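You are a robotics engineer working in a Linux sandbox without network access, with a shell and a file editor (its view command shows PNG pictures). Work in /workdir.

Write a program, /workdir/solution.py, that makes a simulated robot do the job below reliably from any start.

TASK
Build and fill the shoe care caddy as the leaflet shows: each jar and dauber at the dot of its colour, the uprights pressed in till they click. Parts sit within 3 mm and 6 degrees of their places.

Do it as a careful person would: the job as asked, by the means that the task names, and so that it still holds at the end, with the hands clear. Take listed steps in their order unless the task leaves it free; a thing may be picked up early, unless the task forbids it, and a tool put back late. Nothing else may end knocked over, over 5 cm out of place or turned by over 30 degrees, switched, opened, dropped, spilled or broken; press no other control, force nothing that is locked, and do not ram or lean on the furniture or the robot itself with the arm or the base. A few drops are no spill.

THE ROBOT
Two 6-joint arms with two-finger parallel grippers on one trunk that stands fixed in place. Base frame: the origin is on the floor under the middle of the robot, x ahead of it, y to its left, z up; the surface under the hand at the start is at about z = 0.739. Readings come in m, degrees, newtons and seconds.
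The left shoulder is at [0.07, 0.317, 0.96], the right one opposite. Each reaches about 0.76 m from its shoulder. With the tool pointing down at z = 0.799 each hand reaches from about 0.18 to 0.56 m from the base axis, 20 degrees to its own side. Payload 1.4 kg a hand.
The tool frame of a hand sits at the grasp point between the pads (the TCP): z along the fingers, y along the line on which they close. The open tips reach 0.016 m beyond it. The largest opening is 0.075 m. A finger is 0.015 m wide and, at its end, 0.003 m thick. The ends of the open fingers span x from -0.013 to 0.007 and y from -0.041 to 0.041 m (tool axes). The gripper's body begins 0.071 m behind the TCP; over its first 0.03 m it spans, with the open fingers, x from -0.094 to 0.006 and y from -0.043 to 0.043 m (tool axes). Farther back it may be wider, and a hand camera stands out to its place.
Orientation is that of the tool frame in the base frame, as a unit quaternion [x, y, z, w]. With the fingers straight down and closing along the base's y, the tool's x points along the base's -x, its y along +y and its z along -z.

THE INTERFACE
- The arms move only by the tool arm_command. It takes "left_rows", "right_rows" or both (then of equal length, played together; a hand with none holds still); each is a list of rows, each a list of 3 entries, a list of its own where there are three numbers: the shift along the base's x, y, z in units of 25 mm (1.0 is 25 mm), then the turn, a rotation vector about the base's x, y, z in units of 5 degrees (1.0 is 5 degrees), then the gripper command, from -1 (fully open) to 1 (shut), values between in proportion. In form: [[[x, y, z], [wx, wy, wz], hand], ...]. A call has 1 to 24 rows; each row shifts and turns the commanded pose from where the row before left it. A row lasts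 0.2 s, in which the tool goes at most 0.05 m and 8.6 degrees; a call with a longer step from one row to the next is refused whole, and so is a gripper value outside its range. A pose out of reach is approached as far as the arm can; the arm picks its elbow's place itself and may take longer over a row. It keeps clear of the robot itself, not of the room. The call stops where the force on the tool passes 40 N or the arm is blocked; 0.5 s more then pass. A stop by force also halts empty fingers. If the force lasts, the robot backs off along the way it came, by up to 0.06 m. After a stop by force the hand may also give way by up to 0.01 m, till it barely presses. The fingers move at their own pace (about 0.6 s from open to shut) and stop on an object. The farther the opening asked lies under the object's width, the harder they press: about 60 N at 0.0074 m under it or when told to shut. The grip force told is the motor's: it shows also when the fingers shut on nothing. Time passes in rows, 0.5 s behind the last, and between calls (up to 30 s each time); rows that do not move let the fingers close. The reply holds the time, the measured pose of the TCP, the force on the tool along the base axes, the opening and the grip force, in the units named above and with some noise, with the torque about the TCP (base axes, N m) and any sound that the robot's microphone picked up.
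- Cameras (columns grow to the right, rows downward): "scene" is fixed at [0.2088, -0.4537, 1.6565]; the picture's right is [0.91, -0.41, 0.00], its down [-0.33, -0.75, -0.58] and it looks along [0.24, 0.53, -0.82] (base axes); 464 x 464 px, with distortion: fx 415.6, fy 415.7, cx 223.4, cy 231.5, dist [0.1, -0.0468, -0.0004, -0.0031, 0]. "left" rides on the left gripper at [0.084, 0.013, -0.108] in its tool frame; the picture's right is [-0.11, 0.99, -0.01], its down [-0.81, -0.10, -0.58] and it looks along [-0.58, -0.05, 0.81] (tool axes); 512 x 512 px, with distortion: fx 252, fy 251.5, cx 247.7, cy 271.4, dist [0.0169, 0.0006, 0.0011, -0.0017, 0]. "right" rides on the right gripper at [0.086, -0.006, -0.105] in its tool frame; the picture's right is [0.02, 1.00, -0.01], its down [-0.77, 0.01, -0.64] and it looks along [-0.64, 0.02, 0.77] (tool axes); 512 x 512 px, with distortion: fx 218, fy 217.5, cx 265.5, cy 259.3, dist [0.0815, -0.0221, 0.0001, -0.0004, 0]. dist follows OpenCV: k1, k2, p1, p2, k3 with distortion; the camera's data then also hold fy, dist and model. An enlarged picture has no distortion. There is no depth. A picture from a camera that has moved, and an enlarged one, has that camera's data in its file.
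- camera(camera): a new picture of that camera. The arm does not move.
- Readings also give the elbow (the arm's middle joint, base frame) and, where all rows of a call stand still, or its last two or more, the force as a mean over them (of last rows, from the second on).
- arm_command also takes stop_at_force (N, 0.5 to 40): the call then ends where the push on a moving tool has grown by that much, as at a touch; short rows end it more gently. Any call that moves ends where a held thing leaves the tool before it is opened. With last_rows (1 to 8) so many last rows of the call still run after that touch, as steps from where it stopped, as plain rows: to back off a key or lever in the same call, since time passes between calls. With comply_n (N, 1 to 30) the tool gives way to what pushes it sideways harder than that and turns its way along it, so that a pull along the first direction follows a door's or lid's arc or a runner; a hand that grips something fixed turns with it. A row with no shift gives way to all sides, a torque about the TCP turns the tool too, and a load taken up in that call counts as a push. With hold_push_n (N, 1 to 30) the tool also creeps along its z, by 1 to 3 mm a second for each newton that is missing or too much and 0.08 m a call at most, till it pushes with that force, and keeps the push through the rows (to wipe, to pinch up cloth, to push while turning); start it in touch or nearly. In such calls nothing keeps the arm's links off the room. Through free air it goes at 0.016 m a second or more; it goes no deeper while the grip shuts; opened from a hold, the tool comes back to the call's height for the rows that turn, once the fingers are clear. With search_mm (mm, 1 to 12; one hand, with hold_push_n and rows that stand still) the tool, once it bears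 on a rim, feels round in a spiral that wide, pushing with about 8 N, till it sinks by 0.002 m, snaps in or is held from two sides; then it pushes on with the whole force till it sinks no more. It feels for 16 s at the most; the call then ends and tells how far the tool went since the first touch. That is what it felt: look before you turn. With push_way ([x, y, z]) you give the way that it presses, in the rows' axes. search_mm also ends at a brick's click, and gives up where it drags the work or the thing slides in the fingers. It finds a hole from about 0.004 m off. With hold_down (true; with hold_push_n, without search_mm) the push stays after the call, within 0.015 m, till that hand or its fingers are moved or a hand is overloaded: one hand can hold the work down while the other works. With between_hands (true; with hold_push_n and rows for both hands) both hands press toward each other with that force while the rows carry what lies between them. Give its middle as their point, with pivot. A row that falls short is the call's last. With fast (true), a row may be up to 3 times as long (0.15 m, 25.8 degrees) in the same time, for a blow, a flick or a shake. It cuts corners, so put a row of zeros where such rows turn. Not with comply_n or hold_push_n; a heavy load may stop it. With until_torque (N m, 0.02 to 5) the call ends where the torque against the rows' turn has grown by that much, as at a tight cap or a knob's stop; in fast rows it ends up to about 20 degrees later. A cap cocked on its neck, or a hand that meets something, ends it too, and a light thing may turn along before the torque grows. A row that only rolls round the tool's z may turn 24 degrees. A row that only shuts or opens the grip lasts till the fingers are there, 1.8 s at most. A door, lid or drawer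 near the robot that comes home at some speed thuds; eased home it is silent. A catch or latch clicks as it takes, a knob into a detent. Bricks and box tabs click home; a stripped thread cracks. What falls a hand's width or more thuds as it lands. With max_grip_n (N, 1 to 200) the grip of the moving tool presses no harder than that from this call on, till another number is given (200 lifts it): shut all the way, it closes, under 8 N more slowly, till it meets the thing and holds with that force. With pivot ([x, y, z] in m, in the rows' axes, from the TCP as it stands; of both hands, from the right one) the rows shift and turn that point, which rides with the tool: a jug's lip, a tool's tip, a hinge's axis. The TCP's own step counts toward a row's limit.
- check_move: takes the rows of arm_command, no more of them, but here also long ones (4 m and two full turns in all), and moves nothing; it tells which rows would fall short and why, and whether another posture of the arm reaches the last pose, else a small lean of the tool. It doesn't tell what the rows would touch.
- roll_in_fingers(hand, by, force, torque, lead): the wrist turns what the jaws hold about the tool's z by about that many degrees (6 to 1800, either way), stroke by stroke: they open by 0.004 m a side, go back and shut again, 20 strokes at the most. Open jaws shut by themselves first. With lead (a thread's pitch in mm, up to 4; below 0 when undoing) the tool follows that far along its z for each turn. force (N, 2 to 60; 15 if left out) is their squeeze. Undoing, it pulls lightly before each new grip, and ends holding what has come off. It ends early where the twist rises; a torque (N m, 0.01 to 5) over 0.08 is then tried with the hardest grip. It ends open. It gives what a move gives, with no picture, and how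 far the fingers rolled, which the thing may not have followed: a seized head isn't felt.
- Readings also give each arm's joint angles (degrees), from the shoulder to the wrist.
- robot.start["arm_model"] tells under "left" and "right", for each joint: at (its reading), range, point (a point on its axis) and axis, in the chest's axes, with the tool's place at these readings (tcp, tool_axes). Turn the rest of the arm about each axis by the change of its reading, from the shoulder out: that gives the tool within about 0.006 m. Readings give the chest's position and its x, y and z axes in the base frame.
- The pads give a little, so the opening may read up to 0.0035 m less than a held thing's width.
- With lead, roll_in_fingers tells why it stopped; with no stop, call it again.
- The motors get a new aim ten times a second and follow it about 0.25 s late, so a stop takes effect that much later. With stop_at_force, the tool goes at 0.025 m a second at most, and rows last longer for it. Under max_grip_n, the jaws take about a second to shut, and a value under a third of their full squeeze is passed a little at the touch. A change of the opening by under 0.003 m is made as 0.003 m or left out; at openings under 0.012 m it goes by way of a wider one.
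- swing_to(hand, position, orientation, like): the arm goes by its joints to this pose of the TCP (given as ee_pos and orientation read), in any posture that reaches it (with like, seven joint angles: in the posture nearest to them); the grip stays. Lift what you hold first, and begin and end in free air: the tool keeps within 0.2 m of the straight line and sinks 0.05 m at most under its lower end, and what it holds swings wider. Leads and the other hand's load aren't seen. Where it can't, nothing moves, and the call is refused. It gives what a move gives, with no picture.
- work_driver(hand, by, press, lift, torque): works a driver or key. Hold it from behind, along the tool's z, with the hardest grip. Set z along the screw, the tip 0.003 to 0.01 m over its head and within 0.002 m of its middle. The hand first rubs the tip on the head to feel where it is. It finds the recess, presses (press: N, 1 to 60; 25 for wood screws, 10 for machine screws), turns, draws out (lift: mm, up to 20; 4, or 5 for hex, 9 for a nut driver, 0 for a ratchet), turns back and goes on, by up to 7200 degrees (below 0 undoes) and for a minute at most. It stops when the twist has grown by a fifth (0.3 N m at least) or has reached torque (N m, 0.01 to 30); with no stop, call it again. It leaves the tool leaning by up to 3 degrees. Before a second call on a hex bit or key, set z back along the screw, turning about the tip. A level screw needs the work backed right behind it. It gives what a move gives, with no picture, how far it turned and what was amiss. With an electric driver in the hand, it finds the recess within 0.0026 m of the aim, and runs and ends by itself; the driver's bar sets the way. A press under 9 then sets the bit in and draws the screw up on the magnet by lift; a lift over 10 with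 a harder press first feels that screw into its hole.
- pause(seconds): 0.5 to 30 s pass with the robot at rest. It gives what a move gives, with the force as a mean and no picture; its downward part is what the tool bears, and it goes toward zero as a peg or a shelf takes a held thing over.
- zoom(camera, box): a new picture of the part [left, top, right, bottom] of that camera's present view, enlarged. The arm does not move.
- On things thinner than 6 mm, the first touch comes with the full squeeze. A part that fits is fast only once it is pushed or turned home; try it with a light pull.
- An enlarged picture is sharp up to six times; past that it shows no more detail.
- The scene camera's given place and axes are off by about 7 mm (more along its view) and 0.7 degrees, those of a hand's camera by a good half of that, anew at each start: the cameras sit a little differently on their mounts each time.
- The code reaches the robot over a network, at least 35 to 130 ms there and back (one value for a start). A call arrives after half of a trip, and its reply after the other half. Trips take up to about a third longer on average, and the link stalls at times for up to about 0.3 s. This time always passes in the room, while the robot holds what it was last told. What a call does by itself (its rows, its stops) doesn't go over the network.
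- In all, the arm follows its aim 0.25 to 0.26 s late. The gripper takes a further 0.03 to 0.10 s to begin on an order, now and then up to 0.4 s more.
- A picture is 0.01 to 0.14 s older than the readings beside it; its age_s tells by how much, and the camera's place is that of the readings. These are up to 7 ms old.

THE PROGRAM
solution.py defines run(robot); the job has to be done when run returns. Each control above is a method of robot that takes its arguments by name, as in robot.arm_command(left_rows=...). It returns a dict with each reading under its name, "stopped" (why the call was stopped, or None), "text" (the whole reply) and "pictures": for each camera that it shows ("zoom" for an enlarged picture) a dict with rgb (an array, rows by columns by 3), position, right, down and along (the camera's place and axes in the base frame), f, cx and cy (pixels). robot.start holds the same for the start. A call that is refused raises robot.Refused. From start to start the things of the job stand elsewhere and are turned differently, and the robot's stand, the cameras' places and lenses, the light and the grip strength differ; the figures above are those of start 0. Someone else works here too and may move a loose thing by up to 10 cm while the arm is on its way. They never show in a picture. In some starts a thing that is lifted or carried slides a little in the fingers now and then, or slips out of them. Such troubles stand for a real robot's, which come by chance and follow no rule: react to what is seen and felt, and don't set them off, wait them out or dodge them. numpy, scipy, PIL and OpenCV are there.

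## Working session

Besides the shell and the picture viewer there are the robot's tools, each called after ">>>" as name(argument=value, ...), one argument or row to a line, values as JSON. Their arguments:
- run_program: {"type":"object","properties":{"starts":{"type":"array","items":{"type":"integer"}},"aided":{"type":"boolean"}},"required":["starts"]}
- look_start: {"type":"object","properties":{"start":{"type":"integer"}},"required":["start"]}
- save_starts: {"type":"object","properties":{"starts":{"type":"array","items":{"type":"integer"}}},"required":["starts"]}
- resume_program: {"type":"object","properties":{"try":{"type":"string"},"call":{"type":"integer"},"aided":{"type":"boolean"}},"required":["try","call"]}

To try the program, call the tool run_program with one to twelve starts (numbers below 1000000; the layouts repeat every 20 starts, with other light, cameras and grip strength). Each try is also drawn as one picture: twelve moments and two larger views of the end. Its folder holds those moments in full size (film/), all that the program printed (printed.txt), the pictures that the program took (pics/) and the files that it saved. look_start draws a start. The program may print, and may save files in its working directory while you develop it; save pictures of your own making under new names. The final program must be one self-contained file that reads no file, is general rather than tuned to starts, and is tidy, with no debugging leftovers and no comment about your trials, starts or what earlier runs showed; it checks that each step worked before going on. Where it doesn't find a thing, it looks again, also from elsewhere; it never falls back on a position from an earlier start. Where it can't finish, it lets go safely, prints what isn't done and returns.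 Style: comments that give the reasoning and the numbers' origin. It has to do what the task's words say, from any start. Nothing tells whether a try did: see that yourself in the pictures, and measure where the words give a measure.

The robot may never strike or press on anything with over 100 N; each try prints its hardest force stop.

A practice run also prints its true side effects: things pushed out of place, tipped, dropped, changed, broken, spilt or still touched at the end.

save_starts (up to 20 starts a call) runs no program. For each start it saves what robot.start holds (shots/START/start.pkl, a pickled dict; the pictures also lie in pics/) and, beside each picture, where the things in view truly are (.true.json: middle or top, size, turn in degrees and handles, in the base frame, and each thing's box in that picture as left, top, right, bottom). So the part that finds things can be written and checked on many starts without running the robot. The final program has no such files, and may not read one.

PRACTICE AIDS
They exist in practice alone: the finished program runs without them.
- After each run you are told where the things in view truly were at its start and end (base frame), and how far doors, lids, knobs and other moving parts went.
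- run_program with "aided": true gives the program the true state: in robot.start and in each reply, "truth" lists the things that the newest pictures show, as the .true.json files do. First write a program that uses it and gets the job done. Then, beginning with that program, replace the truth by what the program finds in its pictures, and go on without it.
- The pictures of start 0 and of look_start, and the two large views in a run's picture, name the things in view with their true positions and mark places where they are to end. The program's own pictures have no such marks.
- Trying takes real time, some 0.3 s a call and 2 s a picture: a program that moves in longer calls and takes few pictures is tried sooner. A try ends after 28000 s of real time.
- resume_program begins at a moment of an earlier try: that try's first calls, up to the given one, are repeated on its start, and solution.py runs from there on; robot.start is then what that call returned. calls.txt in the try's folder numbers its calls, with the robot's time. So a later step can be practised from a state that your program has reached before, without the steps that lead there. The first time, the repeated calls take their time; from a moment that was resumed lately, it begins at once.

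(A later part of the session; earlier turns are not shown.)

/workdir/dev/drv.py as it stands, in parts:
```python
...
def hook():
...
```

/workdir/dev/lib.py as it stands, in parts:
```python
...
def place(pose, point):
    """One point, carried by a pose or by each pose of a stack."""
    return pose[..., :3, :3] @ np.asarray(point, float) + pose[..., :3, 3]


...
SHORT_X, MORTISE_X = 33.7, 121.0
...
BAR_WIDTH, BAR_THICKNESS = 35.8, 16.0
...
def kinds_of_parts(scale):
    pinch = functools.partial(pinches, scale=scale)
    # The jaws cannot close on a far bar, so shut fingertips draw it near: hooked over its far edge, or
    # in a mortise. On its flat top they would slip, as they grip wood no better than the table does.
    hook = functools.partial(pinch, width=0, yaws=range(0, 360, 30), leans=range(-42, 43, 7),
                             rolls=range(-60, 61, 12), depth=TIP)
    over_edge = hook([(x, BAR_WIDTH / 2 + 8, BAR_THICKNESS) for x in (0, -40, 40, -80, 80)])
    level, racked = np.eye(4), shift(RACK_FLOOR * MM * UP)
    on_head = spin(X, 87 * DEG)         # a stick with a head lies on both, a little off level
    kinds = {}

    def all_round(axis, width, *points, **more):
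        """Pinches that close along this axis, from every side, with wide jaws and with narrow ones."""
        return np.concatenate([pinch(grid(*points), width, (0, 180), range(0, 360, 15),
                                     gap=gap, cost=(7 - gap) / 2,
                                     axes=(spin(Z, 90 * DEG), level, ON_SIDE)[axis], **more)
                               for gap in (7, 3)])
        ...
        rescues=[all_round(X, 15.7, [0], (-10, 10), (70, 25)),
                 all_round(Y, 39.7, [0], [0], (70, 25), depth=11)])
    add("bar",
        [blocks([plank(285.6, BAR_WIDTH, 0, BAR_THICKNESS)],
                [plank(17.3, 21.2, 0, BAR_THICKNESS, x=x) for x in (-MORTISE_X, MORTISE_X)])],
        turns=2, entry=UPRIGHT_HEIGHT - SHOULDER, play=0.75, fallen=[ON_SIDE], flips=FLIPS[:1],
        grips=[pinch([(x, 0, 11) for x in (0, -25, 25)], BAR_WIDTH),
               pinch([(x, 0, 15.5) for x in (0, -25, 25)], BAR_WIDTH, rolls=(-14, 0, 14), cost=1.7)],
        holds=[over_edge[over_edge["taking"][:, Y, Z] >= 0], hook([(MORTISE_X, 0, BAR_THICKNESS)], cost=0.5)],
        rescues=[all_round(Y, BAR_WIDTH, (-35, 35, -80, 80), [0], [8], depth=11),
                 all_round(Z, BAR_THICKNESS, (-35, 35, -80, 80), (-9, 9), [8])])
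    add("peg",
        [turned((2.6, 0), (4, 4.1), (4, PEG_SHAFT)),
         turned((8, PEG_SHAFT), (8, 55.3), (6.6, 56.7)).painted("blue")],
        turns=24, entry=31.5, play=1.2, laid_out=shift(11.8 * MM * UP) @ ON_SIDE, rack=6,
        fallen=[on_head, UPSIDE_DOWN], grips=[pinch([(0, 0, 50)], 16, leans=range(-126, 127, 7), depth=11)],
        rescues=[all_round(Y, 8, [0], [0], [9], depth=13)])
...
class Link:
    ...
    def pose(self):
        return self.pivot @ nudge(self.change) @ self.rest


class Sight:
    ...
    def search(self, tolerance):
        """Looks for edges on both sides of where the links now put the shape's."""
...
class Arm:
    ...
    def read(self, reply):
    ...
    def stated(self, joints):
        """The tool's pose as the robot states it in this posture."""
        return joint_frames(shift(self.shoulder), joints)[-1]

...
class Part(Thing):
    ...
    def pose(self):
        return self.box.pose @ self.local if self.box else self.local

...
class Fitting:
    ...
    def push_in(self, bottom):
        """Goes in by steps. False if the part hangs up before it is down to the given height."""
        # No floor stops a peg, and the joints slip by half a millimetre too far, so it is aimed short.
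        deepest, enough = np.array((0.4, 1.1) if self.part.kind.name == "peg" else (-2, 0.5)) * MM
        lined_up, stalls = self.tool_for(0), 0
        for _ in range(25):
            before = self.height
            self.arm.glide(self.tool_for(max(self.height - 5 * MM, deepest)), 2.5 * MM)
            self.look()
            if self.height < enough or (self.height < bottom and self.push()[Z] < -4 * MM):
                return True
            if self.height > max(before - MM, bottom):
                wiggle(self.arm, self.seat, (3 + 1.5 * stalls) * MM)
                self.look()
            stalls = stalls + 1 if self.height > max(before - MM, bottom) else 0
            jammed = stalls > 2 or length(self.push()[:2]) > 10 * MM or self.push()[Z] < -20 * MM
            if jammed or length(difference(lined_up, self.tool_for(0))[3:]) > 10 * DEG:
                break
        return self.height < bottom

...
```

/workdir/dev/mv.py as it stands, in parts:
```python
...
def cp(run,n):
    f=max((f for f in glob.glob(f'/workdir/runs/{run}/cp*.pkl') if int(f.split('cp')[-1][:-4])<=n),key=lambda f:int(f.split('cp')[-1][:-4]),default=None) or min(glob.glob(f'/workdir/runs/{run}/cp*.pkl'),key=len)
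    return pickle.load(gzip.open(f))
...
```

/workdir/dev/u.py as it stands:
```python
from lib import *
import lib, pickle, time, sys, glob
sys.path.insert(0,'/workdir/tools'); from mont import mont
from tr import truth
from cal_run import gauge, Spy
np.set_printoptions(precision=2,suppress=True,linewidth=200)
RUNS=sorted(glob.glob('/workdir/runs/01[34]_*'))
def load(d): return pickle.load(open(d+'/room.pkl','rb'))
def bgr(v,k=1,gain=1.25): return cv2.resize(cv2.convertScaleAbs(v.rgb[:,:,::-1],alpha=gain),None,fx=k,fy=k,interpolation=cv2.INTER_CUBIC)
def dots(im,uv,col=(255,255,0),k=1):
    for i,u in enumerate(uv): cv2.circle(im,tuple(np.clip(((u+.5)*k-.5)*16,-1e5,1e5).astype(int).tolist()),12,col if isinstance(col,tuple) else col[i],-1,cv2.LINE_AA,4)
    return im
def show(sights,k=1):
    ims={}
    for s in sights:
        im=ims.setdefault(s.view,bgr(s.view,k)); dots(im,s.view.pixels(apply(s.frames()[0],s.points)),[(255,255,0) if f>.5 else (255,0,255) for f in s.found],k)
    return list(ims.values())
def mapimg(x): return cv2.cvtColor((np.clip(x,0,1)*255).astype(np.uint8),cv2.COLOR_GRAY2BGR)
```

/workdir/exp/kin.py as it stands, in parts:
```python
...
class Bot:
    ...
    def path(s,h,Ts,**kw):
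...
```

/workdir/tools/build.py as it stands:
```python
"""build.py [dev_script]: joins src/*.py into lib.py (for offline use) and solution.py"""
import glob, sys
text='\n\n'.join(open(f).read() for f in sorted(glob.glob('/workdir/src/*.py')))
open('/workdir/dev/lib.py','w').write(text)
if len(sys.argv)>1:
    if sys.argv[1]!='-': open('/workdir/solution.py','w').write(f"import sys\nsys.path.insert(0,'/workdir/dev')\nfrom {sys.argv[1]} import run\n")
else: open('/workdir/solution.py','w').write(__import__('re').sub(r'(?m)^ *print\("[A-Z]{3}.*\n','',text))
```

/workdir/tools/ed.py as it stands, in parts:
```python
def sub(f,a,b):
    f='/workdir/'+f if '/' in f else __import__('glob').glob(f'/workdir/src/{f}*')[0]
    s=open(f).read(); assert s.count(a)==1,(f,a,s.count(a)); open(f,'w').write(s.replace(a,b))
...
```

```bash
cd /workdir/dev && cat mv.py | head -30; python mv.py 048_start106 1136 1150; cat > t78.py <<'E'
"""pegs: how far the hand goes along the peg between the last look and the release"""
from vw import *
import re
np.set_printoptions(precision=1,suppress=True,linewidth=200)
R=[]
for d in sorted(x for a in sys.argv[1:] for x in glob.glob('/workdir/runs/'+a+'*')):
    try: L=open(d+'/log.txt').read(); MV=pickle.load(open(d+'/moves.pkl','rb'))
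    except Exception: continue
    for blk in L.split('CHECKPOINT')[1:]:
        if ' peg ' in blk[:12]:
            m=re.search(r'(\d+) off \S+ \S+ (\S+) rot.*push (\S+ \S+ \S+).*\n(?:!!.*\n)*SEATED \S+ \[(.*)\]',blk)
            if not m: continue
            room=cp(d[14:],int(blk.split()[0])); ax=-room.box.pose[:3,1]; n=int(m[1])
            i=max(k for k,x in enumerate(MV) if x[0]<=n); arm=[a for a in room.arms if a.name==MV[i][1]][0]
            P=[place(arm.stated(x[4]),(0,0,.011))@ax*1000 for x in MV[i:i+3]]
            R.append([float(m[2]),P[1]-P[0],P[2]-P[1],float(m[4].split()[2]),*map(float,m[3].split())])
R=np.array(R); k=np.argsort(R[:,3]); print(R[k[-8:]]); print(R[k[:4]]); print(R.std(0), np.std(R[:,3]-R[:,0]),np.std(R[:,3]-R[:,0]-R[:,1]))
E
python t78.py 042 043 044 048
```

```text
"""mv.py run [a b]: moves of these calls, or those where the lead first grew large"""
from u import *
import gzip
def cp(run,n):
    f=max((f for f in glob.glob(f'/workdir/runs/{run}/cp*.pkl') if int(f.split('cp')[-1][:-4])<=n),key=lambda f:int(f.split('cp')[-1][:-4]),default=None) or min(glob.glob(f'/workdir/runs/{run}/cp*.pkl'),key=len)
    return pickle.load(gzip.open(f))
if __name__=='__main__':
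  for d in sorted(glob.glob('/workdir/runs/'+sys.argv[1]+'*')):
    run=d[14:]; M=pickle.load(open(d+'/moves.pkl','rb')); J={}; last=-99; room=cp(run,9999); print(run)
    for m in M:
        J[m[1]]=m[5]; lead=(m[3]-m[4])/DEG; big=abs(lead[:3]).max()>3.5
        if (int(sys.argv[2])<=m[0]<=int(sys.argv[3])) if len(sys.argv)>2 else big and m[0]-last>25:
            a=room.arms[m[1]=='right']; A=a.balls(m[5],m[8]); B=a.other.balls(J.get(a.other.name,a.other.joints),.01)
            D=length(A[:,None,:3]-B[:,:3])-A[:,None,3]-B[:,3]; i=np.array(cheapest(D))-HAND_COUNT; S=room.stand.distance(A[:,:3])-A[:,3]; S[HAND_COUNT:HAND_COUNT+3]=9
            print(m[0],m[1][0],m[2],'q',*(m[5]/DEG).astype(int),'lead',*lead.round().astype(int),'F%.0f'%length(np.array(m[6])),m[7] or '','arms %d'%(D.min()*1000),*i,'stand %d'%(S.min()*1000),S.argmin()-HAND_COUNT,'tcp',*(a.frames(m[5])[-1][:3,3]*1000).astype(int))
        if big: last=m[0]
048_start106
1137 r 3 q 29 44 -28 53 6 -68 lead 0 0 0 0 0 0 F7 peg arms 106 7 -11 stand 75 3 tcp 527 -64 898
1140 r 2 q 30 46 -31 56 4 -67 lead 0 -1 2 -1 -1 0 F5 peg arms 101 7 -11 stand 70 3 tcp 526 -60 899
1143 r 1 q 30 46 -31 56 4 -67 lead 0 -1 1 -1 0 0 F2 peg arms 101 7 -11 stand 70 3 tcp 526 -61 899
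1144 r 1 q 30 46 -32 56 4 -67 lead 0 -1 2 -1 -1 0 F1  arms 101 7 -11 stand 70 3 tcp 528 -60 899
1145 r 6 q 30 43 -34 62 4 -67 lead 0 -2 1 0 0 0 F1  arms 94 -18 -50 stand 78 3 tcp 516 -68 934
1148 l 16 q -24 28 -8 47 1 -39 lead 0 1 0 0 0 0 F2  arms 46 -11 -18 stand 110 3 tcp 467 90 926
1149 r 24 q 13 47 -28 53 9 18 lead 0 0 1 0 0 1 F2  arms 186 -9 -11 stand 68 3 tcp 532 -143 877
[[ 0.8   0.66 -1.08  0.9  -4.    2.   -4.  ]
 [ 1.    0.21 -0.8   1.2  -4.    1.   -2.  ]
 [ 0.6   0.42 -0.22  1.2   2.   -0.   -0.  ]
 [ 0.7   0.08  0.14  1.3  -0.   -0.    0.  ]
 [ 0.7   0.08 -0.01  1.3  -1.   -1.   -3.  ]
 [ 0.8   0.58 -0.41  1.6   1.   -1.   -2.  ]
 [ 0.4   1.1  -0.46  1.7   1.    1.   -2.  ]
 [ 0.4   0.18 -0.83  2.1  -1.    1.    1.  ]]
[[-1.5  -0.52  0.09 -1.8  -0.   -1.   -0.  ]
 [-2.6   0.49  0.23 -1.6   1.   -1.   -1.  ]
 [-1.8  -0.61 -0.17 -1.6   0.   -2.    1.  ]
 [-1.6  -0.31  0.69 -1.5  -0.   -1.   -2.  ]]
[0.95 0.62 0.5  0.94 1.6  1.02 1.51] 0.554579389303083 0.7893723528634001
```

```bash
cd /workdir && grep -n -A3 "^def unit" src/10_geometry.py; cat > tmp/e.py <<'E'
import sys; sys.path.insert(0,'tools')
from ed import *
sub('75','''        # No floor stops a peg, and the joints slip by half a millimetre too far, so it is aimed short.
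        deepest, enough = np.array((0.4, 1.1) if''','''        # Other parts are pressed against their floor; a peg has none, so it is aimed at its very place.
        deepest, enough = np.array((0, 0.6) if''')
sub('25','''        holds=[over_edge[over_edge["taking"][:, Y, Z] >= 0], hook([(MORTISE_X, 0, BAR_THICKNESS)], cost=0.5)],''','''        holds=[over_edge, hook([(MORTISE_X, 0, BAR_THICKNESS)], cost=0.5)],''')
sub('25','''for x in (0, -40, 40, -80, 80)])
    level''','''for x in (0, -40, 40, -80, 80)])
    over_edge = over_edge[over_edge["taking"][:, Y, Z] >= 0]        # the fingers point outward
    level''')
E
python tmp/e.py && python tools/build.py && awk 'length>110' solution.py | wc -l; python -m pyflakes solution.py 2>&1 | head; grep -n "print(" solution.py; md5sum solution.py; rm -rf src_049; cp -r src src_049; cp solution.py tmp/solution_049.py; cat tools/rscore.py; head -c 600 tmp/r046.txt; ls runs/046_start103
```

```text
16:def unit(vectors):
17-    return vectors / (length(vectors)[..., None] + 1e-12)
18-
19-
0
python3.13: No module named pyflakes
3008:                print("An upright was pressed home three times, but it may have left its catch again.")
3042:            print(f"Trouble: {trouble}.")
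3057:            print(f"Trouble: {trouble}.")
3065:    print(f"Not done: {', '.join(missing)}." if missing else "The caddy is built and filled.")
f575d255d2cf461727fa2c15f0f9f514  solution.py
"""rscore.py file: end errors from the numbers of a run_program reply (mm, degrees).
order: box, long, short x2, brush, bar, black jar, dauber, brown jar, dauber, red jar, dauber, peg x2, upright x2"""
import sys,numpy as np
sys.path.insert(0,'/workdir/tools'); from score import goals
from scipy.optimize import least_squares
N=['long divider','short divider','short divider','brush','bar','jar','dauber','jar','dauber','jar','dauber','peg','peg','upright','upright']
for line in open(sys.argv[1]):
    name,rest=line.split(':'); T=np.array([[float(v) for v in p.split()] for p in rest.split(';')]); b=T[0]
    def errs(v):
        a=np.radians(b[3]+v[3]); s=v[4]
        P=(T[1:,:3]-b[:3]-v[:3]+(0,0,18*s))@np.array([[np.cos(a),-np.sin(a),0],[np.sin(a),np.cos(a),0],[0,0,1]])
        return P,np.array([min((p-np.multiply(g,s) for m,*g in goals() if m==n),key=np.linalg.norm) for p,n in zip(P,N)])
    # the box's numbers are rounded to 1 mm and 1 degree: let them move within that
    v=least_squares(lambda v:errs(v)[1][[0,1,2,6,8,10,13,14]].ravel(),[0,0,0,0,1],bounds=([-.5]*4+[.8],[.5]*4+[1.2])).x
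    P,E=errs(v); e=np.linalg.norm(E,axis=1); raw=np.linalg.norm(errs(np.r_[0,0,0,0,v[4]])[1],axis=1)
    yaw=[0 if n in('jar','dauber') else (t-b[3]+h)%(2*h)-h for n,t in zip(N,T[1:,3]) for h in [180 if n in('peg','short divider') else 90]]
    print(name,'s %.3f worst %s %.1f (raw %.1f) mean %.1f yaw %d'%(v[4],N[e.argmax()],e.max(),raw.max(),e.mean(),max(map(abs,yaw))),
          'jars',''.join('kbr'[i] for i in np.argsort(P[[5,7,9],0])),'daubers',''.join('kbr'[i] for i in np.argsort(P[[6,8,10],0])),'upright dz',E[13:,2].round(1))
103:416 -36 755 -97;408 -35 758 -97;385 1 758 -98;376 -63 758 -97;440 -37 767 83;409 -35 863 83;386 33 767 0;490 20 792 0;377 -30 767 0;481 -44 792 0;368 -95 767 0;473 -109 792 0;417 82 875 -97;387 -149 875 -97;424 80 817 82;394 -150 817 -97
104:403 -3 754 21;405 -11 758 21;383 -52 758 21;449 -26 758 21;392 22 768 -159;406 -11 875 21;351 -69 768 0;310 39 796 0;418 -45 768 0;377 65 796 0;487 -19 768 0;444 91 796 0;288 -63 888 22;529 29 888 16;526 35 824 21;285 -57 824 21
106:396 -30 754 5;396 -39 758 5;363 -72 758 5;435 -67 758 5;392 -3 767 -175;396 -39 875 -175;327 -81 767 0;318 37 796 0;399 -calls.txt
film
film.png
pics
printed.txt
solution.py
```

>>> run_program(
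  starts=[115,116,117,118,119,120,124,126,131,133],
)

```text
start 115: the program ran to its end; ended at 1650 s after 1186 calls; force stops 0; side effects: none; picture: runs/049_start115/film.png
truly, at the start (base frame, m): caddy box middle [0.305, -0.015, 0.749], turned 75.0 degrees; long divider middle [0.425, -0.281, 0.75], turned -90.0 degrees; short divider middle [0.344, -0.281, 0.75], turned 180.0 degrees; short divider middle [0.384, -0.281, 0.75], turned 180.0 degrees; shine brush middle [0.652, -0.437, 0.754], turned -6.0 degrees; handle bar middle [0.577, -0.087, 0.739], turned -129.0 degrees; black cream jar middle [0.375, 0.354, 0.754], turned -54.0 degrees; black cream dauber middle [0.45, 0.26, 0.786], turned 16.0 degrees; brown cream jar middle [0.653, 0.25, 0.754], turned 174.0 degrees; brown cream dauber middle [0.433, 0.207, 0.786], turned -17.0 degrees; red cream jar middle [0.745, 0.349, 0.754], turned -111.0 degrees; red cream dauber middle [0.467, 0.313, 0.786], turned -61.0 degrees; peg middle [0.573, -0.264, 0.743], turned -73.0 degrees; peg middle [0.586, -0.308, 0.743], turned -73.0 degrees; upright middle [0.527, 0.283, 0.812], turned 72.0 degrees; upright middle [0.499, 0.196, 0.812], turned 72.0 degrees
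truly, at the end (base frame, m): caddy box middle [0.365, 0.0, 0.749], turned 39.0 degrees; long divider middle [0.37, -0.006, 0.753], turned -141.0 degrees; short divider middle [0.362, -0.05, 0.753], turned 39.0 degrees; short divider middle [0.416, -0.008, 0.753], turned 39.0 degrees; shine brush middle [0.349, 0.02, 0.762], turned 39.0 degrees; handle bar middle [0.37, -0.006, 0.864], turned -141.0 degrees; black cream jar middle [0.339, -0.077, 0.762], turned -135.0 degrees; black cream dauber middle [0.268, 0.011, 0.789], turned -125.0 degrees; brown cream jar middle [0.391, -0.032, 0.762], turned -162.0 degrees; brown cream dauber middle [0.321, 0.054, 0.789], turned 142.0 degrees; red cream jar middle [0.445, 0.012, 0.762], turned -132.0 degrees; red cream dauber middle [0.374, 0.097, 0.789], turned -112.0 degrees; peg middle [0.279, -0.09, 0.877], turned 39.0 degrees; peg middle [0.469, 0.067, 0.877], turned 39.0 degrees; upright middle [0.275, -0.084, 0.815], turned 40.0 degrees; upright middle [0.465, 0.072, 0.815], turned 39.0 degrees
The caddy is built and filled.

start 116: the program ran to its end; ended at 1921 s after 1330 calls; force stops 0; side effects: none; picture: runs/049_start116/film.png
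truly, at the start (base frame, m): caddy box middle [0.447, -0.04, 0.753], turned 170.0 degrees; long divider middle [0.417, -0.296, 0.749], turned -102.0 degrees; short divider middle [0.31, -0.271, 0.754], turned 172.0 degrees; short divider middle [0.351, -0.277, 0.754], turned 172.0 degrees; shine brush middle [0.346, -0.48, 0.757], turned -20.0 degrees; handle bar middle [0.641, 0.014, 0.742], turned 80.0 degrees; black cream jar middle [0.464, 0.345, 0.757], turned -105.0 degrees; black cream dauber middle [0.497, 0.236, 0.79], turned -73.0 degrees; brown cream jar middle [0.682, 0.308, 0.757], turned 111.0 degrees; brown cream dauber middle [0.466, 0.188, 0.79], turned -24.0 degrees; red cream jar middle [0.772, 0.239, 0.757], turned -126.0 degrees; red cream dauber middle [0.434, 0.141, 0.79], turned -13.0 degrees; peg middle [0.691, -0.331, 0.746], turned -118.0 degrees; peg middle [0.667, -0.376, 0.746], turned -118.0 degrees; upright middle [0.547, 0.19, 0.817], turned 56.0 degrees; upright middle [0.496, 0.112, 0.817], turned 56.0 degrees
truly, at the end (base frame, m): caddy box middle [0.38, -0.039, 0.753], turned 171.0 degrees; long divider middle [0.381, -0.031, 0.757], turned 171.0 degrees; short divider middle [0.42, -0.006, 0.757], turned 171.0 degrees; short divider middle [0.351, 0.005, 0.757], turned 171.0 degrees; shine brush middle [0.375, -0.064, 0.766], turned -9.0 degrees; handle bar middle [0.381, -0.031, 0.87], turned -9.0 degrees; black cream jar middle [0.455, -0.007, 0.766], turned 127.0 degrees; black cream dauber middle [0.438, -0.12, 0.793], turned -83.0 degrees; brown cream jar middle [0.386, 0.003, 0.766], turned 57.0 degrees; brown cream dauber middle [0.369, -0.109, 0.793], turned -168.0 degrees; red cream jar middle [0.317, 0.013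, 0.766], turned -177.0 degrees; red cream dauber middle [0.3, -0.098, 0.793], turned 113.0 degrees; peg middle [0.259, -0.005, 0.883], turned 171.0 degrees; peg middle [0.506, -0.044, 0.883], turned 170.0 degrees; upright middle [0.505, -0.05, 0.82], turned -9.0 degrees; upright middle [0.257, -0.012, 0.82], turned -10.0 degrees
Trouble: the brush does not sit in its place.
Trouble: the left arm was stopped: out of reach.
The caddy is built and filled.

start 117: the program ran to its end; ended at 1814 s after 1264 calls; force stops 0; side effects: none; picture: runs/049_start117/film.png
truly, at the start (base frame, m): caddy box middle [0.318, 0.213, 0.753], turned -44.0 degrees; long divider middle [0.581, 0.07, 0.754], turned -61.0 degrees; short divider middle [0.512, 0.032, 0.754], turned -151.0 degrees; short divider middle [0.547, 0.051, 0.754], turned -151.0 degrees; shine brush middle [0.695, -0.032, 0.757], turned 35.0 degrees; handle bar middle [0.589, 0.32, 0.743], turned -34.0 degrees; black cream jar middle [0.361, 0.689, 0.757], turned -127.0 degrees; black cream dauber middle [0.232, 0.579, 0.788], turned -28.0 degrees; brown cream jar middle [0.112, 0.512, 0.757], turned 85.0 degrees; brown cream dauber middle [0.238, 0.471, 0.788], turned 41.0 degrees; red cream jar middle [0.158, 0.616, 0.757], turned -40.0 degrees; red cream dauber middle [0.235, 0.525, 0.788], turned -88.0 degrees; peg middle [0.614, 0.199, 0.747], turned -57.0 degrees; peg middle [0.641, 0.158, 0.747], turned -57.0 degrees; upright middle [0.296, 0.573, 0.813], turned 94.0 degrees; upright middle [0.301, 0.485, 0.813], turned 96.0 degrees
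truly, at the end (base frame, m): caddy box middle [0.362, 0.129, 0.753], turned -133.0 degrees; long divider middle [0.357, 0.134, 0.756], turned 47.0 degrees; short divider middle [0.313, 0.129, 0.756], turned -132.0 degrees; short divider middle [0.357, 0.178, 0.756], turned -133.0 degrees; shine brush middle [0.38, 0.113, 0.765], turned 47.0 degrees; handle bar middle [0.357, 0.134, 0.864], turned 47.0 degrees; black cream jar middle [0.377, 0.205, 0.765], turned -141.0 degrees; black cream dauber middle [0.456, 0.132, 0.791], turned 79.0 degrees; brown cream jar middle [0.331, 0.157, 0.765], turned -152.0 degrees; brown cream dauber middle [0.412, 0.084, 0.791], turned -106.0 degrees; red cream jar middle [0.287, 0.108, 0.765], turned -98.0 degrees; red cream dauber middle [0.366, 0.035, 0.791], turned 5.0 degrees; peg middle [0.431, 0.226, 0.876], turned -131.0 degrees; peg middle [0.272, 0.05, 0.876], turned -132.0 degrees; upright middle [0.437, 0.222, 0.816], turned 48.0 degrees; upright middle [0.276, 0.047, 0.816], turned 48.0 degrees
Trouble: something holds the left hand back.
The caddy is built and filled.

start 118: the program ran to its end; ended at 1673 s after 1129 calls; force stops 0; side effects: none; picture: runs/049_start118/film.png
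truly, at the start (base frame, m): caddy box middle [0.375, 0.054, 0.749], turned 106.0 degrees; long divider middle [0.56, -0.173, 0.75], turned -78.0 degrees; short divider middle [0.48, -0.189, 0.75], turned -168.0 degrees; short divider middle [0.52, -0.181, 0.75], turned 11.0 degrees; shine brush middle [0.523, -0.368, 0.753], turned -8.0 degrees; handle bar middle [0.545, 0.151, 0.739], turned 94.0 degrees; black cream jar middle [0.686, 0.425, 0.753], turned 14.0 degrees; black cream dauber middle [0.334, 0.309, 0.785], turned 179.0 degrees; brown cream jar middle [0.418, 0.494, 0.753], turned -17.0 degrees; brown cream dauber middle [0.348, 0.255, 0.785], turned 128.0 degrees; red cream jar middle [0.516, 0.484, 0.753], turned -33.0 degrees; red cream dauber middle [0.319, 0.363, 0.785], turned 6.0 degrees; peg middle [0.663, -0.115, 0.742], turned -92.0 degrees; peg middle [0.661, -0.165, 0.742], turned -92.0 degrees; upright middle [0.386, 0.37, 0.812], turned 105.0 degrees; upright middle [0.41, 0.282, 0.812], turned 105.0 degrees
truly, at the end (base frame, m): caddy box middle [0.344, 0.041, 0.749], turned 16.0 degrees; long divider middle [0.346, 0.033, 0.753], turned 16.0 degrees; short divider middle [0.321, -0.005, 0.753], turned 16.0 degrees; short divider middle [0.387, 0.013, 0.753], turned 17.0 degrees; shine brush middle [0.336, 0.066, 0.761], turned 17.0 degrees; handle bar middle [0.346, 0.033, 0.864], turned -164.0 degrees; black cream jar middle [0.29, -0.018, 0.761], turned -119.0 degrees; black cream dauber middle [0.258, 0.088, 0.788], turned -164.0 degrees; brown cream jar middle [0.354, 0.0, 0.761], turned -151.0 degrees; brown cream dauber middle [0.324, 0.107, 0.788], turned -81.0 degrees; red cream jar middle [0.421, 0.019, 0.761],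 turned 28.0 degrees; red cream dauber middle [0.391, 0.126, 0.788], turned -52.0 degrees; peg middle [0.466, 0.06, 0.877], turned 15.0 degrees; upright middle [0.464, 0.067, 0.815], turned 17.0 degrees; upright middle [0.228, -0.002, 0.815], turned 16.0 degrees; dauber holder middle [0.374, 0.32, 0.743], turned -75.0 degrees
Trouble: the box is not where it was.
The caddy is built and filled.

start 119: the program ran to its end; ended at 1577 s after 1147 calls; force stops 0; side effects: none; picture: runs/049_start119/film.png
truly, at the start (base frame, m): caddy box middle [0.38, 0.238, 0.76], turned 9.0 degrees; long divider middle [0.396, -0.048, 0.761], turned -80.0 degrees; short divider middle [0.314, -0.062, 0.761], turned -170.0 degrees; short divider middle [0.355, -0.055, 0.761], turned -171.0 degrees; shine brush middle [0.363, -0.229, 0.764], turned 22.0 degrees; handle bar middle [0.599, 0.386, 0.749], turned -87.0 degrees; black cream jar middle [0.433, 0.633, 0.764], turned 27.0 degrees; black cream dauber middle [0.355, 0.48, 0.797], turned 70.0 degrees; brown cream jar middle [0.522, 0.597, 0.764], turned -11.0 degrees; brown cream dauber middle [0.339, 0.535, 0.797], turned 44.0 degrees; red cream jar middle [0.264, 0.601, 0.764], turned -80.0 degrees; red cream dauber middle [0.371, 0.425, 0.797], turned -60.0 degrees; peg middle [0.516, 0.077, 0.753], turned -86.0 degrees; peg middle [0.52, 0.029, 0.753], turned -86.0 degrees; upright middle [0.407, 0.544, 0.824], turned 106.0 degrees; upright middle [0.433, 0.453, 0.824], turned 106.0 degrees
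truly, at the end (base frame, m): caddy box middle [0.301, 0.215, 0.76], turned -102.0 degrees; long divider middle [0.293, 0.216, 0.764], turned -102.0 degrees; short divider middle [0.256, 0.188, 0.764], turned -103.0 degrees; short divider middle [0.271, 0.257, 0.764], turned -103.0 degrees; shine brush middle [0.326, 0.209, 0.773], turned 78.0 degrees; handle bar middle [0.293, 0.216, 0.877], turned -102.0 degrees; black cream jar middle [0.275, 0.292, 0.773], turned 30.0 degrees; black cream dauber middle [0.385, 0.268, 0.8], turned -77.0 degrees; brown cream jar middle [0.259, 0.225, 0.773], turned -69.0 degrees; brown cream dauber middle [0.371, 0.199, 0.8], turned 166.0 degrees; red cream jar middle [0.245, 0.155, 0.773], turned -108.0 degrees; red cream dauber middle [0.356, 0.131, 0.8], turned -103.0 degrees; peg middle [0.259, 0.095, 0.891], turned -101.0 degrees; peg middle [0.314, 0.341, 0.89], turned -104.0 degrees; upright middle [0.32, 0.34, 0.827], turned 77.0 degrees; upright middle [0.266, 0.093, 0.827], turned 77.0 degrees
The caddy is built and filled.

start 120: the program ran to its end; ended at 1732 s after 1224 calls; force stops 0; side effects: none; picture: runs/049_start120/film.png
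truly, at the start (base frame, m): caddy box middle [0.378, 0.208, 0.758], turned -174.0 degrees; long divider middle [0.431, -0.074, 0.759], turned -118.0 degrees; short divider middle [0.348, -0.05, 0.759], turned 152.0 degrees; short divider middle [0.385, -0.069, 0.759], turned 152.0 degrees; shine brush middle [0.682, -0.233, 0.763], turned -178.0 degrees; handle bar middle [0.641, 0.178, 0.747], turned -98.0 degrees; black cream jar middle [0.569, 0.565, 0.763], turned 86.0 degrees; black cream dauber middle [0.406, 0.426, 0.796], turned -102.0 degrees; brown cream jar middle [0.615, 0.459, 0.763], turned -103.0 degrees; brown cream dauber middle [0.407, 0.484, 0.796], turned -92.0 degrees; red cream jar middle [0.282, 0.511, 0.763], turned -123.0 degrees; red cream dauber middle [0.405, 0.368, 0.796], turned 56.0 degrees; peg middle [0.55, 0.019, 0.752], turned -63.0 degrees; peg middle [0.572, -0.024, 0.752], turned -63.0 degrees; upright middle [0.476, 0.472, 0.824], turned -89.0 degrees; upright middle [0.474, 0.377, 0.824], turned -90.0 degrees
truly, at the end (base frame, m): caddy box middle [0.378, 0.208, 0.758], turned -174.0 degrees; long divider middle [0.377, 0.216, 0.762], turned -174.0 degrees; short divider middle [0.409, 0.251, 0.762], turned -173.0 degrees; short divider middle [0.338, 0.243, 0.762], turned -174.0 degrees; shine brush middle [0.38, 0.182, 0.771], turned -174.0 degrees; handle bar middle [0.377, 0.217, 0.878], turned 6.0 degrees; black cream jar middle [0.445, 0.26, 0.771], turned 32.0 degrees; black cream dauber middle [0.456, 0.144, 0.799], turned 128.0 degrees; brown cream jar middle [0.372, 0.251, 0.771], turned -67.0 degrees; brown cream dauber middle [0.385, 0.136, 0.799], turned 35.0 degrees; red cream jar middle [0.302,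 0.244, 0.771], turned 137.0 degrees; red cream dauber middle [0.314, 0.129, 0.799], turned 166.0 degrees; peg middle [0.503, 0.237, 0.891], turned -168.0 degrees; peg middle [0.249, 0.211, 0.891], turned -173.0 degrees; upright middle [0.504, 0.23, 0.827], turned -173.0 degrees; upright middle [0.25, 0.203, 0.827], turned -174.0 degrees
Trouble: something holds the left hand back.
The caddy is built and filled.

start 124: the program ran to its end; ended at 1912 s after 1295 calls; force stops 0; side effects: none; picture: runs/049_start124/film.png
truly, at the start (base frame, m): caddy box middle [0.462, -0.029, 0.754], turned 89.0 degrees; long divider middle [0.469, -0.313, 0.755], turned -90.0 degrees; short divider middle [0.384, -0.313, 0.755], turned -180.0 degrees; short divider middle [0.426, -0.313, 0.755], turned 179.0 degrees; shine brush middle [0.525, -0.475, 0.759], turned 171.0 degrees; handle bar middle [0.699, 0.125, 0.744], turned 88.0 degrees; black cream jar middle [0.413, 0.395, 0.759], turned 107.0 degrees; black cream dauber middle [0.486, 0.175, 0.793], turned -103.0 degrees; brown cream jar middle [0.628, 0.36, 0.759], turned 34.0 degrees; brown cream dauber middle [0.493, 0.292, 0.793], turned 17.0 degrees; red cream jar middle [0.724, 0.326, 0.759], turned -93.0 degrees; red cream dauber middle [0.49, 0.233, 0.793], turned -170.0 degrees; peg middle [0.641, -0.196, 0.747], turned -91.0 degrees; peg middle [0.64, -0.246, 0.747], turned -91.0 degrees; upright middle [0.562, 0.277, 0.82], turned 86.0 degrees; upright middle [0.556, 0.181, 0.82], turned 86.0 degrees
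truly, at the end (base frame, m): caddy box middle [0.423, -0.006, 0.754], turned 12.0 degrees; long divider middle [0.424, -0.015, 0.758], turned 12.0 degrees; short divider middle [0.395, -0.052, 0.758], turned 12.0 degrees; short divider middle [0.466, -0.037, 0.758], turned 12.0 degrees; shine brush middle [0.416, 0.02, 0.768], turned -168.0 degrees; handle bar middle [0.424, -0.014, 0.875], turned 12.0 degrees; black cream jar middle [0.359, -0.064, 0.768], turned -1.0 degrees; black cream dauber middle [0.338, 0.051, 0.796], turned -126.0 degrees; brown cream jar middle [0.431, -0.048, 0.768], turned 1.0 degrees; brown cream dauber middle [0.408, 0.065, 0.796], turned -16.0 degrees; red cream jar middle [0.5, -0.035, 0.768], turned -140.0 degrees; red cream dauber middle [0.478, 0.08, 0.796], turned -129.0 degrees; peg middle [0.3, -0.046, 0.888], turned 11.0 degrees; peg middle [0.552, 0.007, 0.889], turned 7.0 degrees; upright middle [0.551, 0.012, 0.824], turned 12.0 degrees; upright middle [0.298, -0.04, 0.824], turned 12.0 degrees
Trouble: the left arm was stopped: stopped in row 6 (left hand): the held thing left the tool; the commanded pose is now the measured one.
The caddy is built and filled.

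start 126: the program ran to its end; ended at 1796 s after 1221 calls; force stops 0; side effects: none; picture: runs/049_start126/film.png
truly, at the start (base frame, m): caddy box middle [0.396, -0.03, 0.754], turned 5.0 degrees; long divider middle [0.449, -0.309, 0.755], turned -89.0 degrees; short divider middle [0.364, -0.311, 0.755], turned -179.0 degrees; short divider middle [0.407, -0.31, 0.755], turned -179.0 degrees; shine brush middle [0.291, -0.418, 0.759], turned -175.0 degrees; handle bar middle [0.655, 0.125, 0.743], turned -107.0 degrees; black cream jar middle [0.551, 0.402, 0.759], turned -56.0 degrees; black cream dauber middle [0.44, 0.218, 0.792], turned -101.0 degrees; brown cream jar middle [0.42, 0.404, 0.759], turned 45.0 degrees; brown cream dauber middle [0.477, 0.33, 0.792], turned 144.0 degrees; red cream jar middle [0.664, 0.343, 0.759], turned -175.0 degrees; red cream dauber middle [0.458, 0.274, 0.792], turned 125.0 degrees; peg middle [0.528, -0.249, 0.747], turned -87.0 degrees; peg middle [0.53, -0.295, 0.747], turned -87.0 degrees; upright middle [0.539, 0.298, 0.82], turned 72.0 degrees; upright middle [0.509, 0.206, 0.82], turned 72.0 degrees
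truly, at the end (base frame, m): caddy box middle [0.396, -0.03, 0.754], turned 5.0 degrees; long divider middle [0.396, -0.039, 0.758], turned 5.0 degrees; short divider middle [0.363, -0.073, 0.758], turned 4.0 degrees; short divider middle [0.435, -0.067, 0.758], turned 5.0 degrees; shine brush middle [0.392, -0.003, 0.767], turned -175.0 degrees; handle bar middle [0.397, -0.039, 0.875], turned -175.0 degrees; black cream jar middle [0.328, -0.08, 0.767], turned -158.0 degrees; black cream dauber middle [0.317, 0.036, 0.796], turned 67.0 degrees; brown cream jar middle [0.399, -0.076, 0.767], turned -71.0 degrees; brown cream dauber middle [0.389, 0.042, 0.796], turned 88.0 degrees; red cream jar middle [0.472, -0.068, 0.767], turned 160.0 degrees; red cream dauber middle [0.461, 0.049, 0.796], turned 10.0 degrees; peg middle [0.268, -0.056, 0.889], turned 5.0 degrees; peg middle [0.526, -0.036, 0.889], turned 4.0 degrees; upright middle [0.267, -0.05, 0.824], turned 4.0 degrees; upright middle [0.526, -0.028, 0.824], turned 5.0 degrees
The caddy is built and filled.

start 131: the program ran to its end; ended at 2236 s after 1558 calls; force stops 0; side effects: none; picture: runs/049_start131/film.png
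truly, at the start (base frame, m): caddy box middle [0.415, 0.005, 0.755], turned -122.0 degrees; long divider middle [0.525, -0.353, 0.756], turned -113.0 degrees; short divider middle [0.456, -0.314, 0.756], turned 157.0 degrees; short divider middle [0.492, -0.33, 0.756], turned 157.0 degrees; shine brush middle [0.318, -0.387, 0.759], turned -77.0 degrees; handle bar middle [0.661, 0.064, 0.745], turned -97.0 degrees; black cream jar middle [0.419, 0.396, 0.759], turned -175.0 degrees; black cream dauber middle [0.499, 0.309, 0.79], turned -74.0 degrees; brown cream jar middle [0.705, 0.373, 0.759], turned 134.0 degrees; brown cream dauber middle [0.503, 0.2, 0.79], turned 165.0 degrees; red cream jar middle [0.712, 0.248, 0.759], turned -95.0 degrees; red cream dauber middle [0.501, 0.254, 0.79], turned -13.0 degrees; peg middle [0.619, -0.27, 0.749], turned -72.0 degrees; peg middle [0.635, -0.321, 0.749], turned -72.0 degrees; upright middle [0.563, 0.302, 0.816], turned -90.0 degrees; upright middle [0.567, 0.212, 0.816], turned 92.0 degrees
truly, at the end (base frame, m): caddy box middle [0.409, 0.008, 0.755], turned -120.0 degrees; long divider middle [0.402, 0.011, 0.759], turned -121.0 degrees; short divider middle [0.394, 0.055, 0.759], turned -121.0 degrees; short divider middle [0.36, -0.003, 0.759], turned -121.0 degrees; shine brush middle [0.43, -0.005, 0.767], turned 60.0 degrees; handle bar middle [0.402, 0.012, 0.867], turned -120.0 degrees; black cream jar middle [0.408, 0.086, 0.767], turned 125.0 degrees; black cream dauber middle [0.502, 0.031, 0.793], turned 68.0 degrees; brown cream jar middle [0.373, 0.028, 0.767], turned 148.0 degrees; brown cream dauber middle [0.467, -0.026, 0.793], turned -165.0 degrees; red cream jar middle [0.341,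 -0.029, 0.767], turned -170.0 degrees; red cream dauber middle [0.433, -0.084, 0.793], turned -13.0 degrees; peg middle [0.458, 0.118, 0.879], turned -119.0 degrees; peg middle [0.336, -0.088, 0.879], turned -120.0 degrees; upright middle [0.341, -0.092, 0.819], turned -121.0 degrees; upright middle [0.463, 0.115, 0.819], turned 59.0 degrees
Trouble: the black dauber hangs up short of its seat.
Trouble: the black dauber does not line up with its seat.
Trouble: the black dauber does not sit in its place.
Trouble: the right arm was stopped: stopped in row 11 (right hand): the held thing left the tool; the commanded pose is now the measured one.
The caddy is built and filled.

start 133: the program ran to its end; ended at 1798 s after 1346 calls; force stops 0; side effects: none; picture: runs/049_start133/film.png
truly, at the start (base frame, m): caddy box middle [0.465, -0.01, 0.75], turned -142.0 degrees; long divider middle [0.541, -0.221, 0.751], turned -94.0 degrees; short divider middle [0.466, -0.216, 0.751], turned 176.0 degrees; short divider middle [0.504, -0.219, 0.751], turned 176.0 degrees; shine brush middle [0.389, -0.342, 0.754], turned -140.0 degrees; handle bar middle [0.685, 0.062, 0.741], turned 100.0 degrees; black cream jar middle [0.471, 0.414, 0.754], turned 107.0 degrees; black cream dauber middle [0.504, 0.19, 0.784], turned -98.0 degrees; brown cream jar middle [0.29, 0.316, 0.754], turned -19.0 degrees; brown cream dauber middle [0.485, 0.238, 0.784], turned -97.0 degrees; red cream jar middle [0.647, 0.252, 0.754], turned -79.0 degrees; red cream dauber middle [0.467, 0.286, 0.784], turned -133.0 degrees; peg middle [0.637, -0.226, 0.745], turned -130.0 degrees; peg middle [0.604, -0.264, 0.745], turned -130.0 degrees; upright middle [0.527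, 0.299, 0.808], turned 111.0 degrees; upright middle [0.557, 0.22, 0.808], turned 111.0 degrees
truly, at the end (base frame, m): caddy box middle [0.331, 0.027, 0.75], turned -76.0 degrees; long divider middle [0.323, 0.025, 0.754], turned 104.0 degrees; short divider middle [0.289, 0.049, 0.754], turned -76.0 degrees; short divider middle [0.304, -0.012, 0.754], turned -76.0 degrees; shine brush middle [0.354, 0.032, 0.762], turned -76.0 degrees; handle bar middle [0.324, 0.025, 0.856], turned 104.0 degrees; black cream jar middle [0.278, 0.079, 0.762], turned 2.0 degrees; black cream dauber middle [0.378, 0.103, 0.787], turned -113.0 degrees; brown cream jar middle [0.292, 0.018, 0.762], turned -95.0 degrees; brown cream dauber middle [0.392, 0.042, 0.787], turned -112.0 degrees; red cream jar middle [0.309, -0.043, 0.762], turned -154.0 degrees; red cream dauber middle [0.408, -0.019, 0.787], turned -163.0 degrees; peg middle [0.346, -0.086, 0.868], turned -78.0 degrees; peg middle [0.29, 0.133, 0.868], turned -76.0 degrees; upright middle [0.351, -0.085, 0.811], turned 104.0 degrees; upright middle [0.296, 0.135, 0.811], turned 103.0 degrees
Trouble: the peg hangs up short of its seat.
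The caddy is built and filled.
```

```bash
cd /workdir && cat > tmp/r049.txt <<'E'
115:365 0 749 39;370 -6 753 -141;362 -50 753 39;416 -8 753 39;349 20 762 39;370 -6 864 -141;339 -77 762 0;268 11 789 0;391 -32 762 0;321 54 789 0;445 12 762 0;374 97 789 0;279 -90 877 39;469 67 877 39;275 -84 815 40;465 72 815 39
116:380 -39 753 171;381 -31 757 171;420 -6 757 171;351 5 757 171;375 -64 766 -9;381 -31 870 -9;455 -7 766 0;438 -120 793 0;386 3 766 0;369 -109 793 0;317 13 766 0;300 -98 793 0;259 -5 883 171;506 -44 883 170;505 -50 820 -9;257 -12 820 -10
117:362 129 753 -133;357 134 756 47;313 129 756 -132;357 178 756 -133;380 113 765 47;357 134 864 47;377 205 765 0;456 132 791 0;331 157 765 0;412 84 791 0;287 108 765 0;366 35 791 0;431 226 876 -131;272 50 876 -132;437 222 816 48;276 47 816 48
118(one peg twice):344 41 749 16;346 33 753 16;321 -5 753 16;387 13 753 17;336 66 761 17;346 33 864 -164;290 -18 761 0;258 88 788 0;354 0 761 0;324 107 788 0;421 19 761 0;391 126 788 0;466 60 877 15;466 60 877 15;464 67 815 17;228 -2 815 16
119:301 215 760 -102;293 216 764 -102;256 188 764 -103;271 257 764 -103;326 209 773 78;293 216 877 -102;275 292 773 0;385 268 800 0;259 225 773 0;371 199 800 0;245 155 773 0;356 131 800 0;259 95 891 -101;314 341 890 -104;320 340 827 77;266 93 827 77
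120:378 208 758 -174;377 216 762 -174;409 251 762 -173;338 243 762 -174;380 182 771 -174;377 217 878 6;445 260 771 0;456 144 799 0;372 251 771 0;385 136 799 0;302 244 771 0;314 129 799 0;503 237 891 -168;249 211 891 -173;504 230 827 -173;250 203 827 -174
124:423 -6 754 12;424 -15 758 12;395 -52 758 12;466 -37 758 12;416 20 768 -168;424 -14 875 12;359 -64 768 0;338 51 796 0;431 -48 768 0;408 65 796 0;500 -35 768 0;478 80 796 0;300 -46 888 11;552 7 889 7;551 12 824 12;298 -40 824 12
126:396 -30 754 5;396 -39 758 5;363 -73 758 4;435 -67 758 5;392 -3 767 -175;397 -39 875 -175;328 -80 767 0;317 36 796 0;399 -76 767 0;389 42 796 0;472 -68 767 0;461 49 796 0;268 -56 889 5;526 -36 889 4;267 -50 824 4;526 -28 824 5
131:409 8 755 -120;402 11 759 -121;394 55 759 -121;360 -3 759 -121;430 -5 767 60;402 12 867 -120;408 86 767 0;502 31 793 0;373 28 767 0;467 -26 793 0;341 -29 767 0;433 -84 793 0;458 118 879 -119;336 -88 879 -120;341 -92 819 -121;463 115 819 59
133:331 27 750 -76;323 25 754 104;289 49 754 -76;304 -12 754 -76;354 32 762 -76;324 25 856 104;278 79 762 0;378 103 787 0;292 18 762 0;392 42 787 0;309 -43 762 0;408 -19 787 0;346 -86 868 -78;290 133 868 -76;351 -85 811 104;296 135 811 103
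E
python tools/rscore.py tmp/r049.txt; ls runs/049_start118/film; cat tools/ends.py tools/Z tools/P
```

```text
115 s 1.016 worst jar 1.9 (raw 1.7) mean 0.7 yaw 1 jars kbr daubers kbr upright dz [-0.3 -0.3]
116 s 1.037 worst peg 1.3 (raw 1.3) mean 0.6 yaw 1 jars kbr daubers kbr upright dz [-0.3 -0.3]
117 s 0.982 worst jar 1.8 (raw 2.7) mean 0.8 yaw 2 jars kbr daubers kbr upright dz [-0.4 -0.4]
118(one peg twice) s 1.018 worst brush 1.4 (raw 1.9) mean 0.8 yaw 1 jars kbr daubers kbr upright dz [-0. -0.]
119 s 1.042 worst jar 1.5 (raw 2.4) mean 0.8 yaw 2 jars kbr daubers kbr upright dz [-0.5 -0.5]
120 s 1.057 worst jar 1.8 (raw 1.5) mean 0.7 yaw 6 jars kbr daubers kbr upright dz [0.2 0.2]
124 s 1.067 worst jar 2.1 (raw 2.8) mean 1.0 yaw 5 jars kbr daubers kbr upright dz [0.2 0.2]
126 s 1.074 worst jar 1.8 (raw 2.2) mean 0.7 yaw 1 jars kbr daubers kbr upright dz [0. 0.]
131 s 0.992 worst peg 1.3 (raw 2.4) mean 0.8 yaw 1 jars kbr daubers kbr upright dz [-0.3 -0.3]
133 s 0.937 worst peg 1.6 (raw 1.7) mean 0.7 yaw 2 jars kbr daubers kbr upright dz [-0.4 -0.4]
00_0s.png
01_44s.png
02_97s.png
03_147s.png
04_227s.png
05_374s.png
06_551s.png
07_882s.png
08_1033s.png
09_1206s.png
10_1485s.png
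11_1673s.png
"""ends.py RUN: for each start an early picture of the empty box and the last close look"""
import sys,glob,cv2,re
sys.path.insert(0,'/workdir/tools'); from mont import mont
ims=[]
D=sorted(glob.glob('/workdir/runs/'+sys.argv[1]+'*'),key=lambda d:int(d.split('start')[1]))
for part in (D[:5],D[5:10]):
  for k in (int(sys.argv[2]),int(sys.argv[3])):
    for d in part:
        F=sorted(glob.glob(d+'/pics/*zoom.png'),key=lambda f:int(re.search(r'(\d+)_zoom',f)[1]))
        im=cv2.resize(cv2.imread(F[k]),(330,330),interpolation=cv2.INTER_AREA); cv2.putText(im,d.split('start')[1],(3,16),0,.6,(0,255,255),2); ims.append(im)
mont(ims,'/workdir/tmp/a.png',5)
#!/usr/bin/env python3
"""Z run a b: pattern of moves and pictures, with the pictures' file numbers"""
import sys,glob,re,itertools
d=glob.glob('/workdir/runs/'+sys.argv[1])[0]; C=[l.split() for l in open(d+'/calls.txt')]
P=iter(sorted(int(re.search(r'(\d+)_zoom',f)[1]) for f in glob.glob(d+'/pics/*zoom.png'))); out=[]
for k,g in itertools.groupby(C,lambda c:c[-1]=='zoom'):
    g=list(g); p=[next(P) for _ in g] if k else 0
    if int(sys.argv[2])<=int(g[0][0])<=int(sys.argv[3]): out.append(('%d%s'%(p[0],"'"*(len(g)-1))) if k else '.'*len(g))
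print(''.join(out))
#!/usr/bin/env python3
"""P run scale cols n...: montage of the pictures (or wN / rN overlays, or fN film frames) of these calls"""
import sys,glob,cv2
sys.path.insert(0,'/workdir/tools'); from mont import mont
d=glob.glob('/workdir/runs/'+sys.argv[1])[0]; calls=[l.split() for l in open(d+'/calls.txt')]
pics=[int(c[0]) for c in calls if c[0].isdigit() and c[-1] in('zoom','camera')]
ims=[]
for a in sys.argv[4:]:
    if a[0] in 'wr': f=min(glob.glob(d+'/%s[0-9]*.jpg'%a[0]),key=lambda f:abs(int(f[-8:-4])-int(a[1:])))
    elif a[0]=='f': f=sorted(glob.glob(d+'/film/*'))[int(a[1:])]
    else: f=min(glob.glob(d+'/pics/*.png'),key=lambda f:abs(int(f.split('/')[-1].split('_')[0])-int(a)))
    ims.append(cv2.putText(cv2.imread(f),f.split('/')[-1][:5],(4,24),0,.8,(0,255,255),2))
mont(ims,'/workdir/tmp/a.png',int(sys.argv[3]),float(sys.argv[2]))
```

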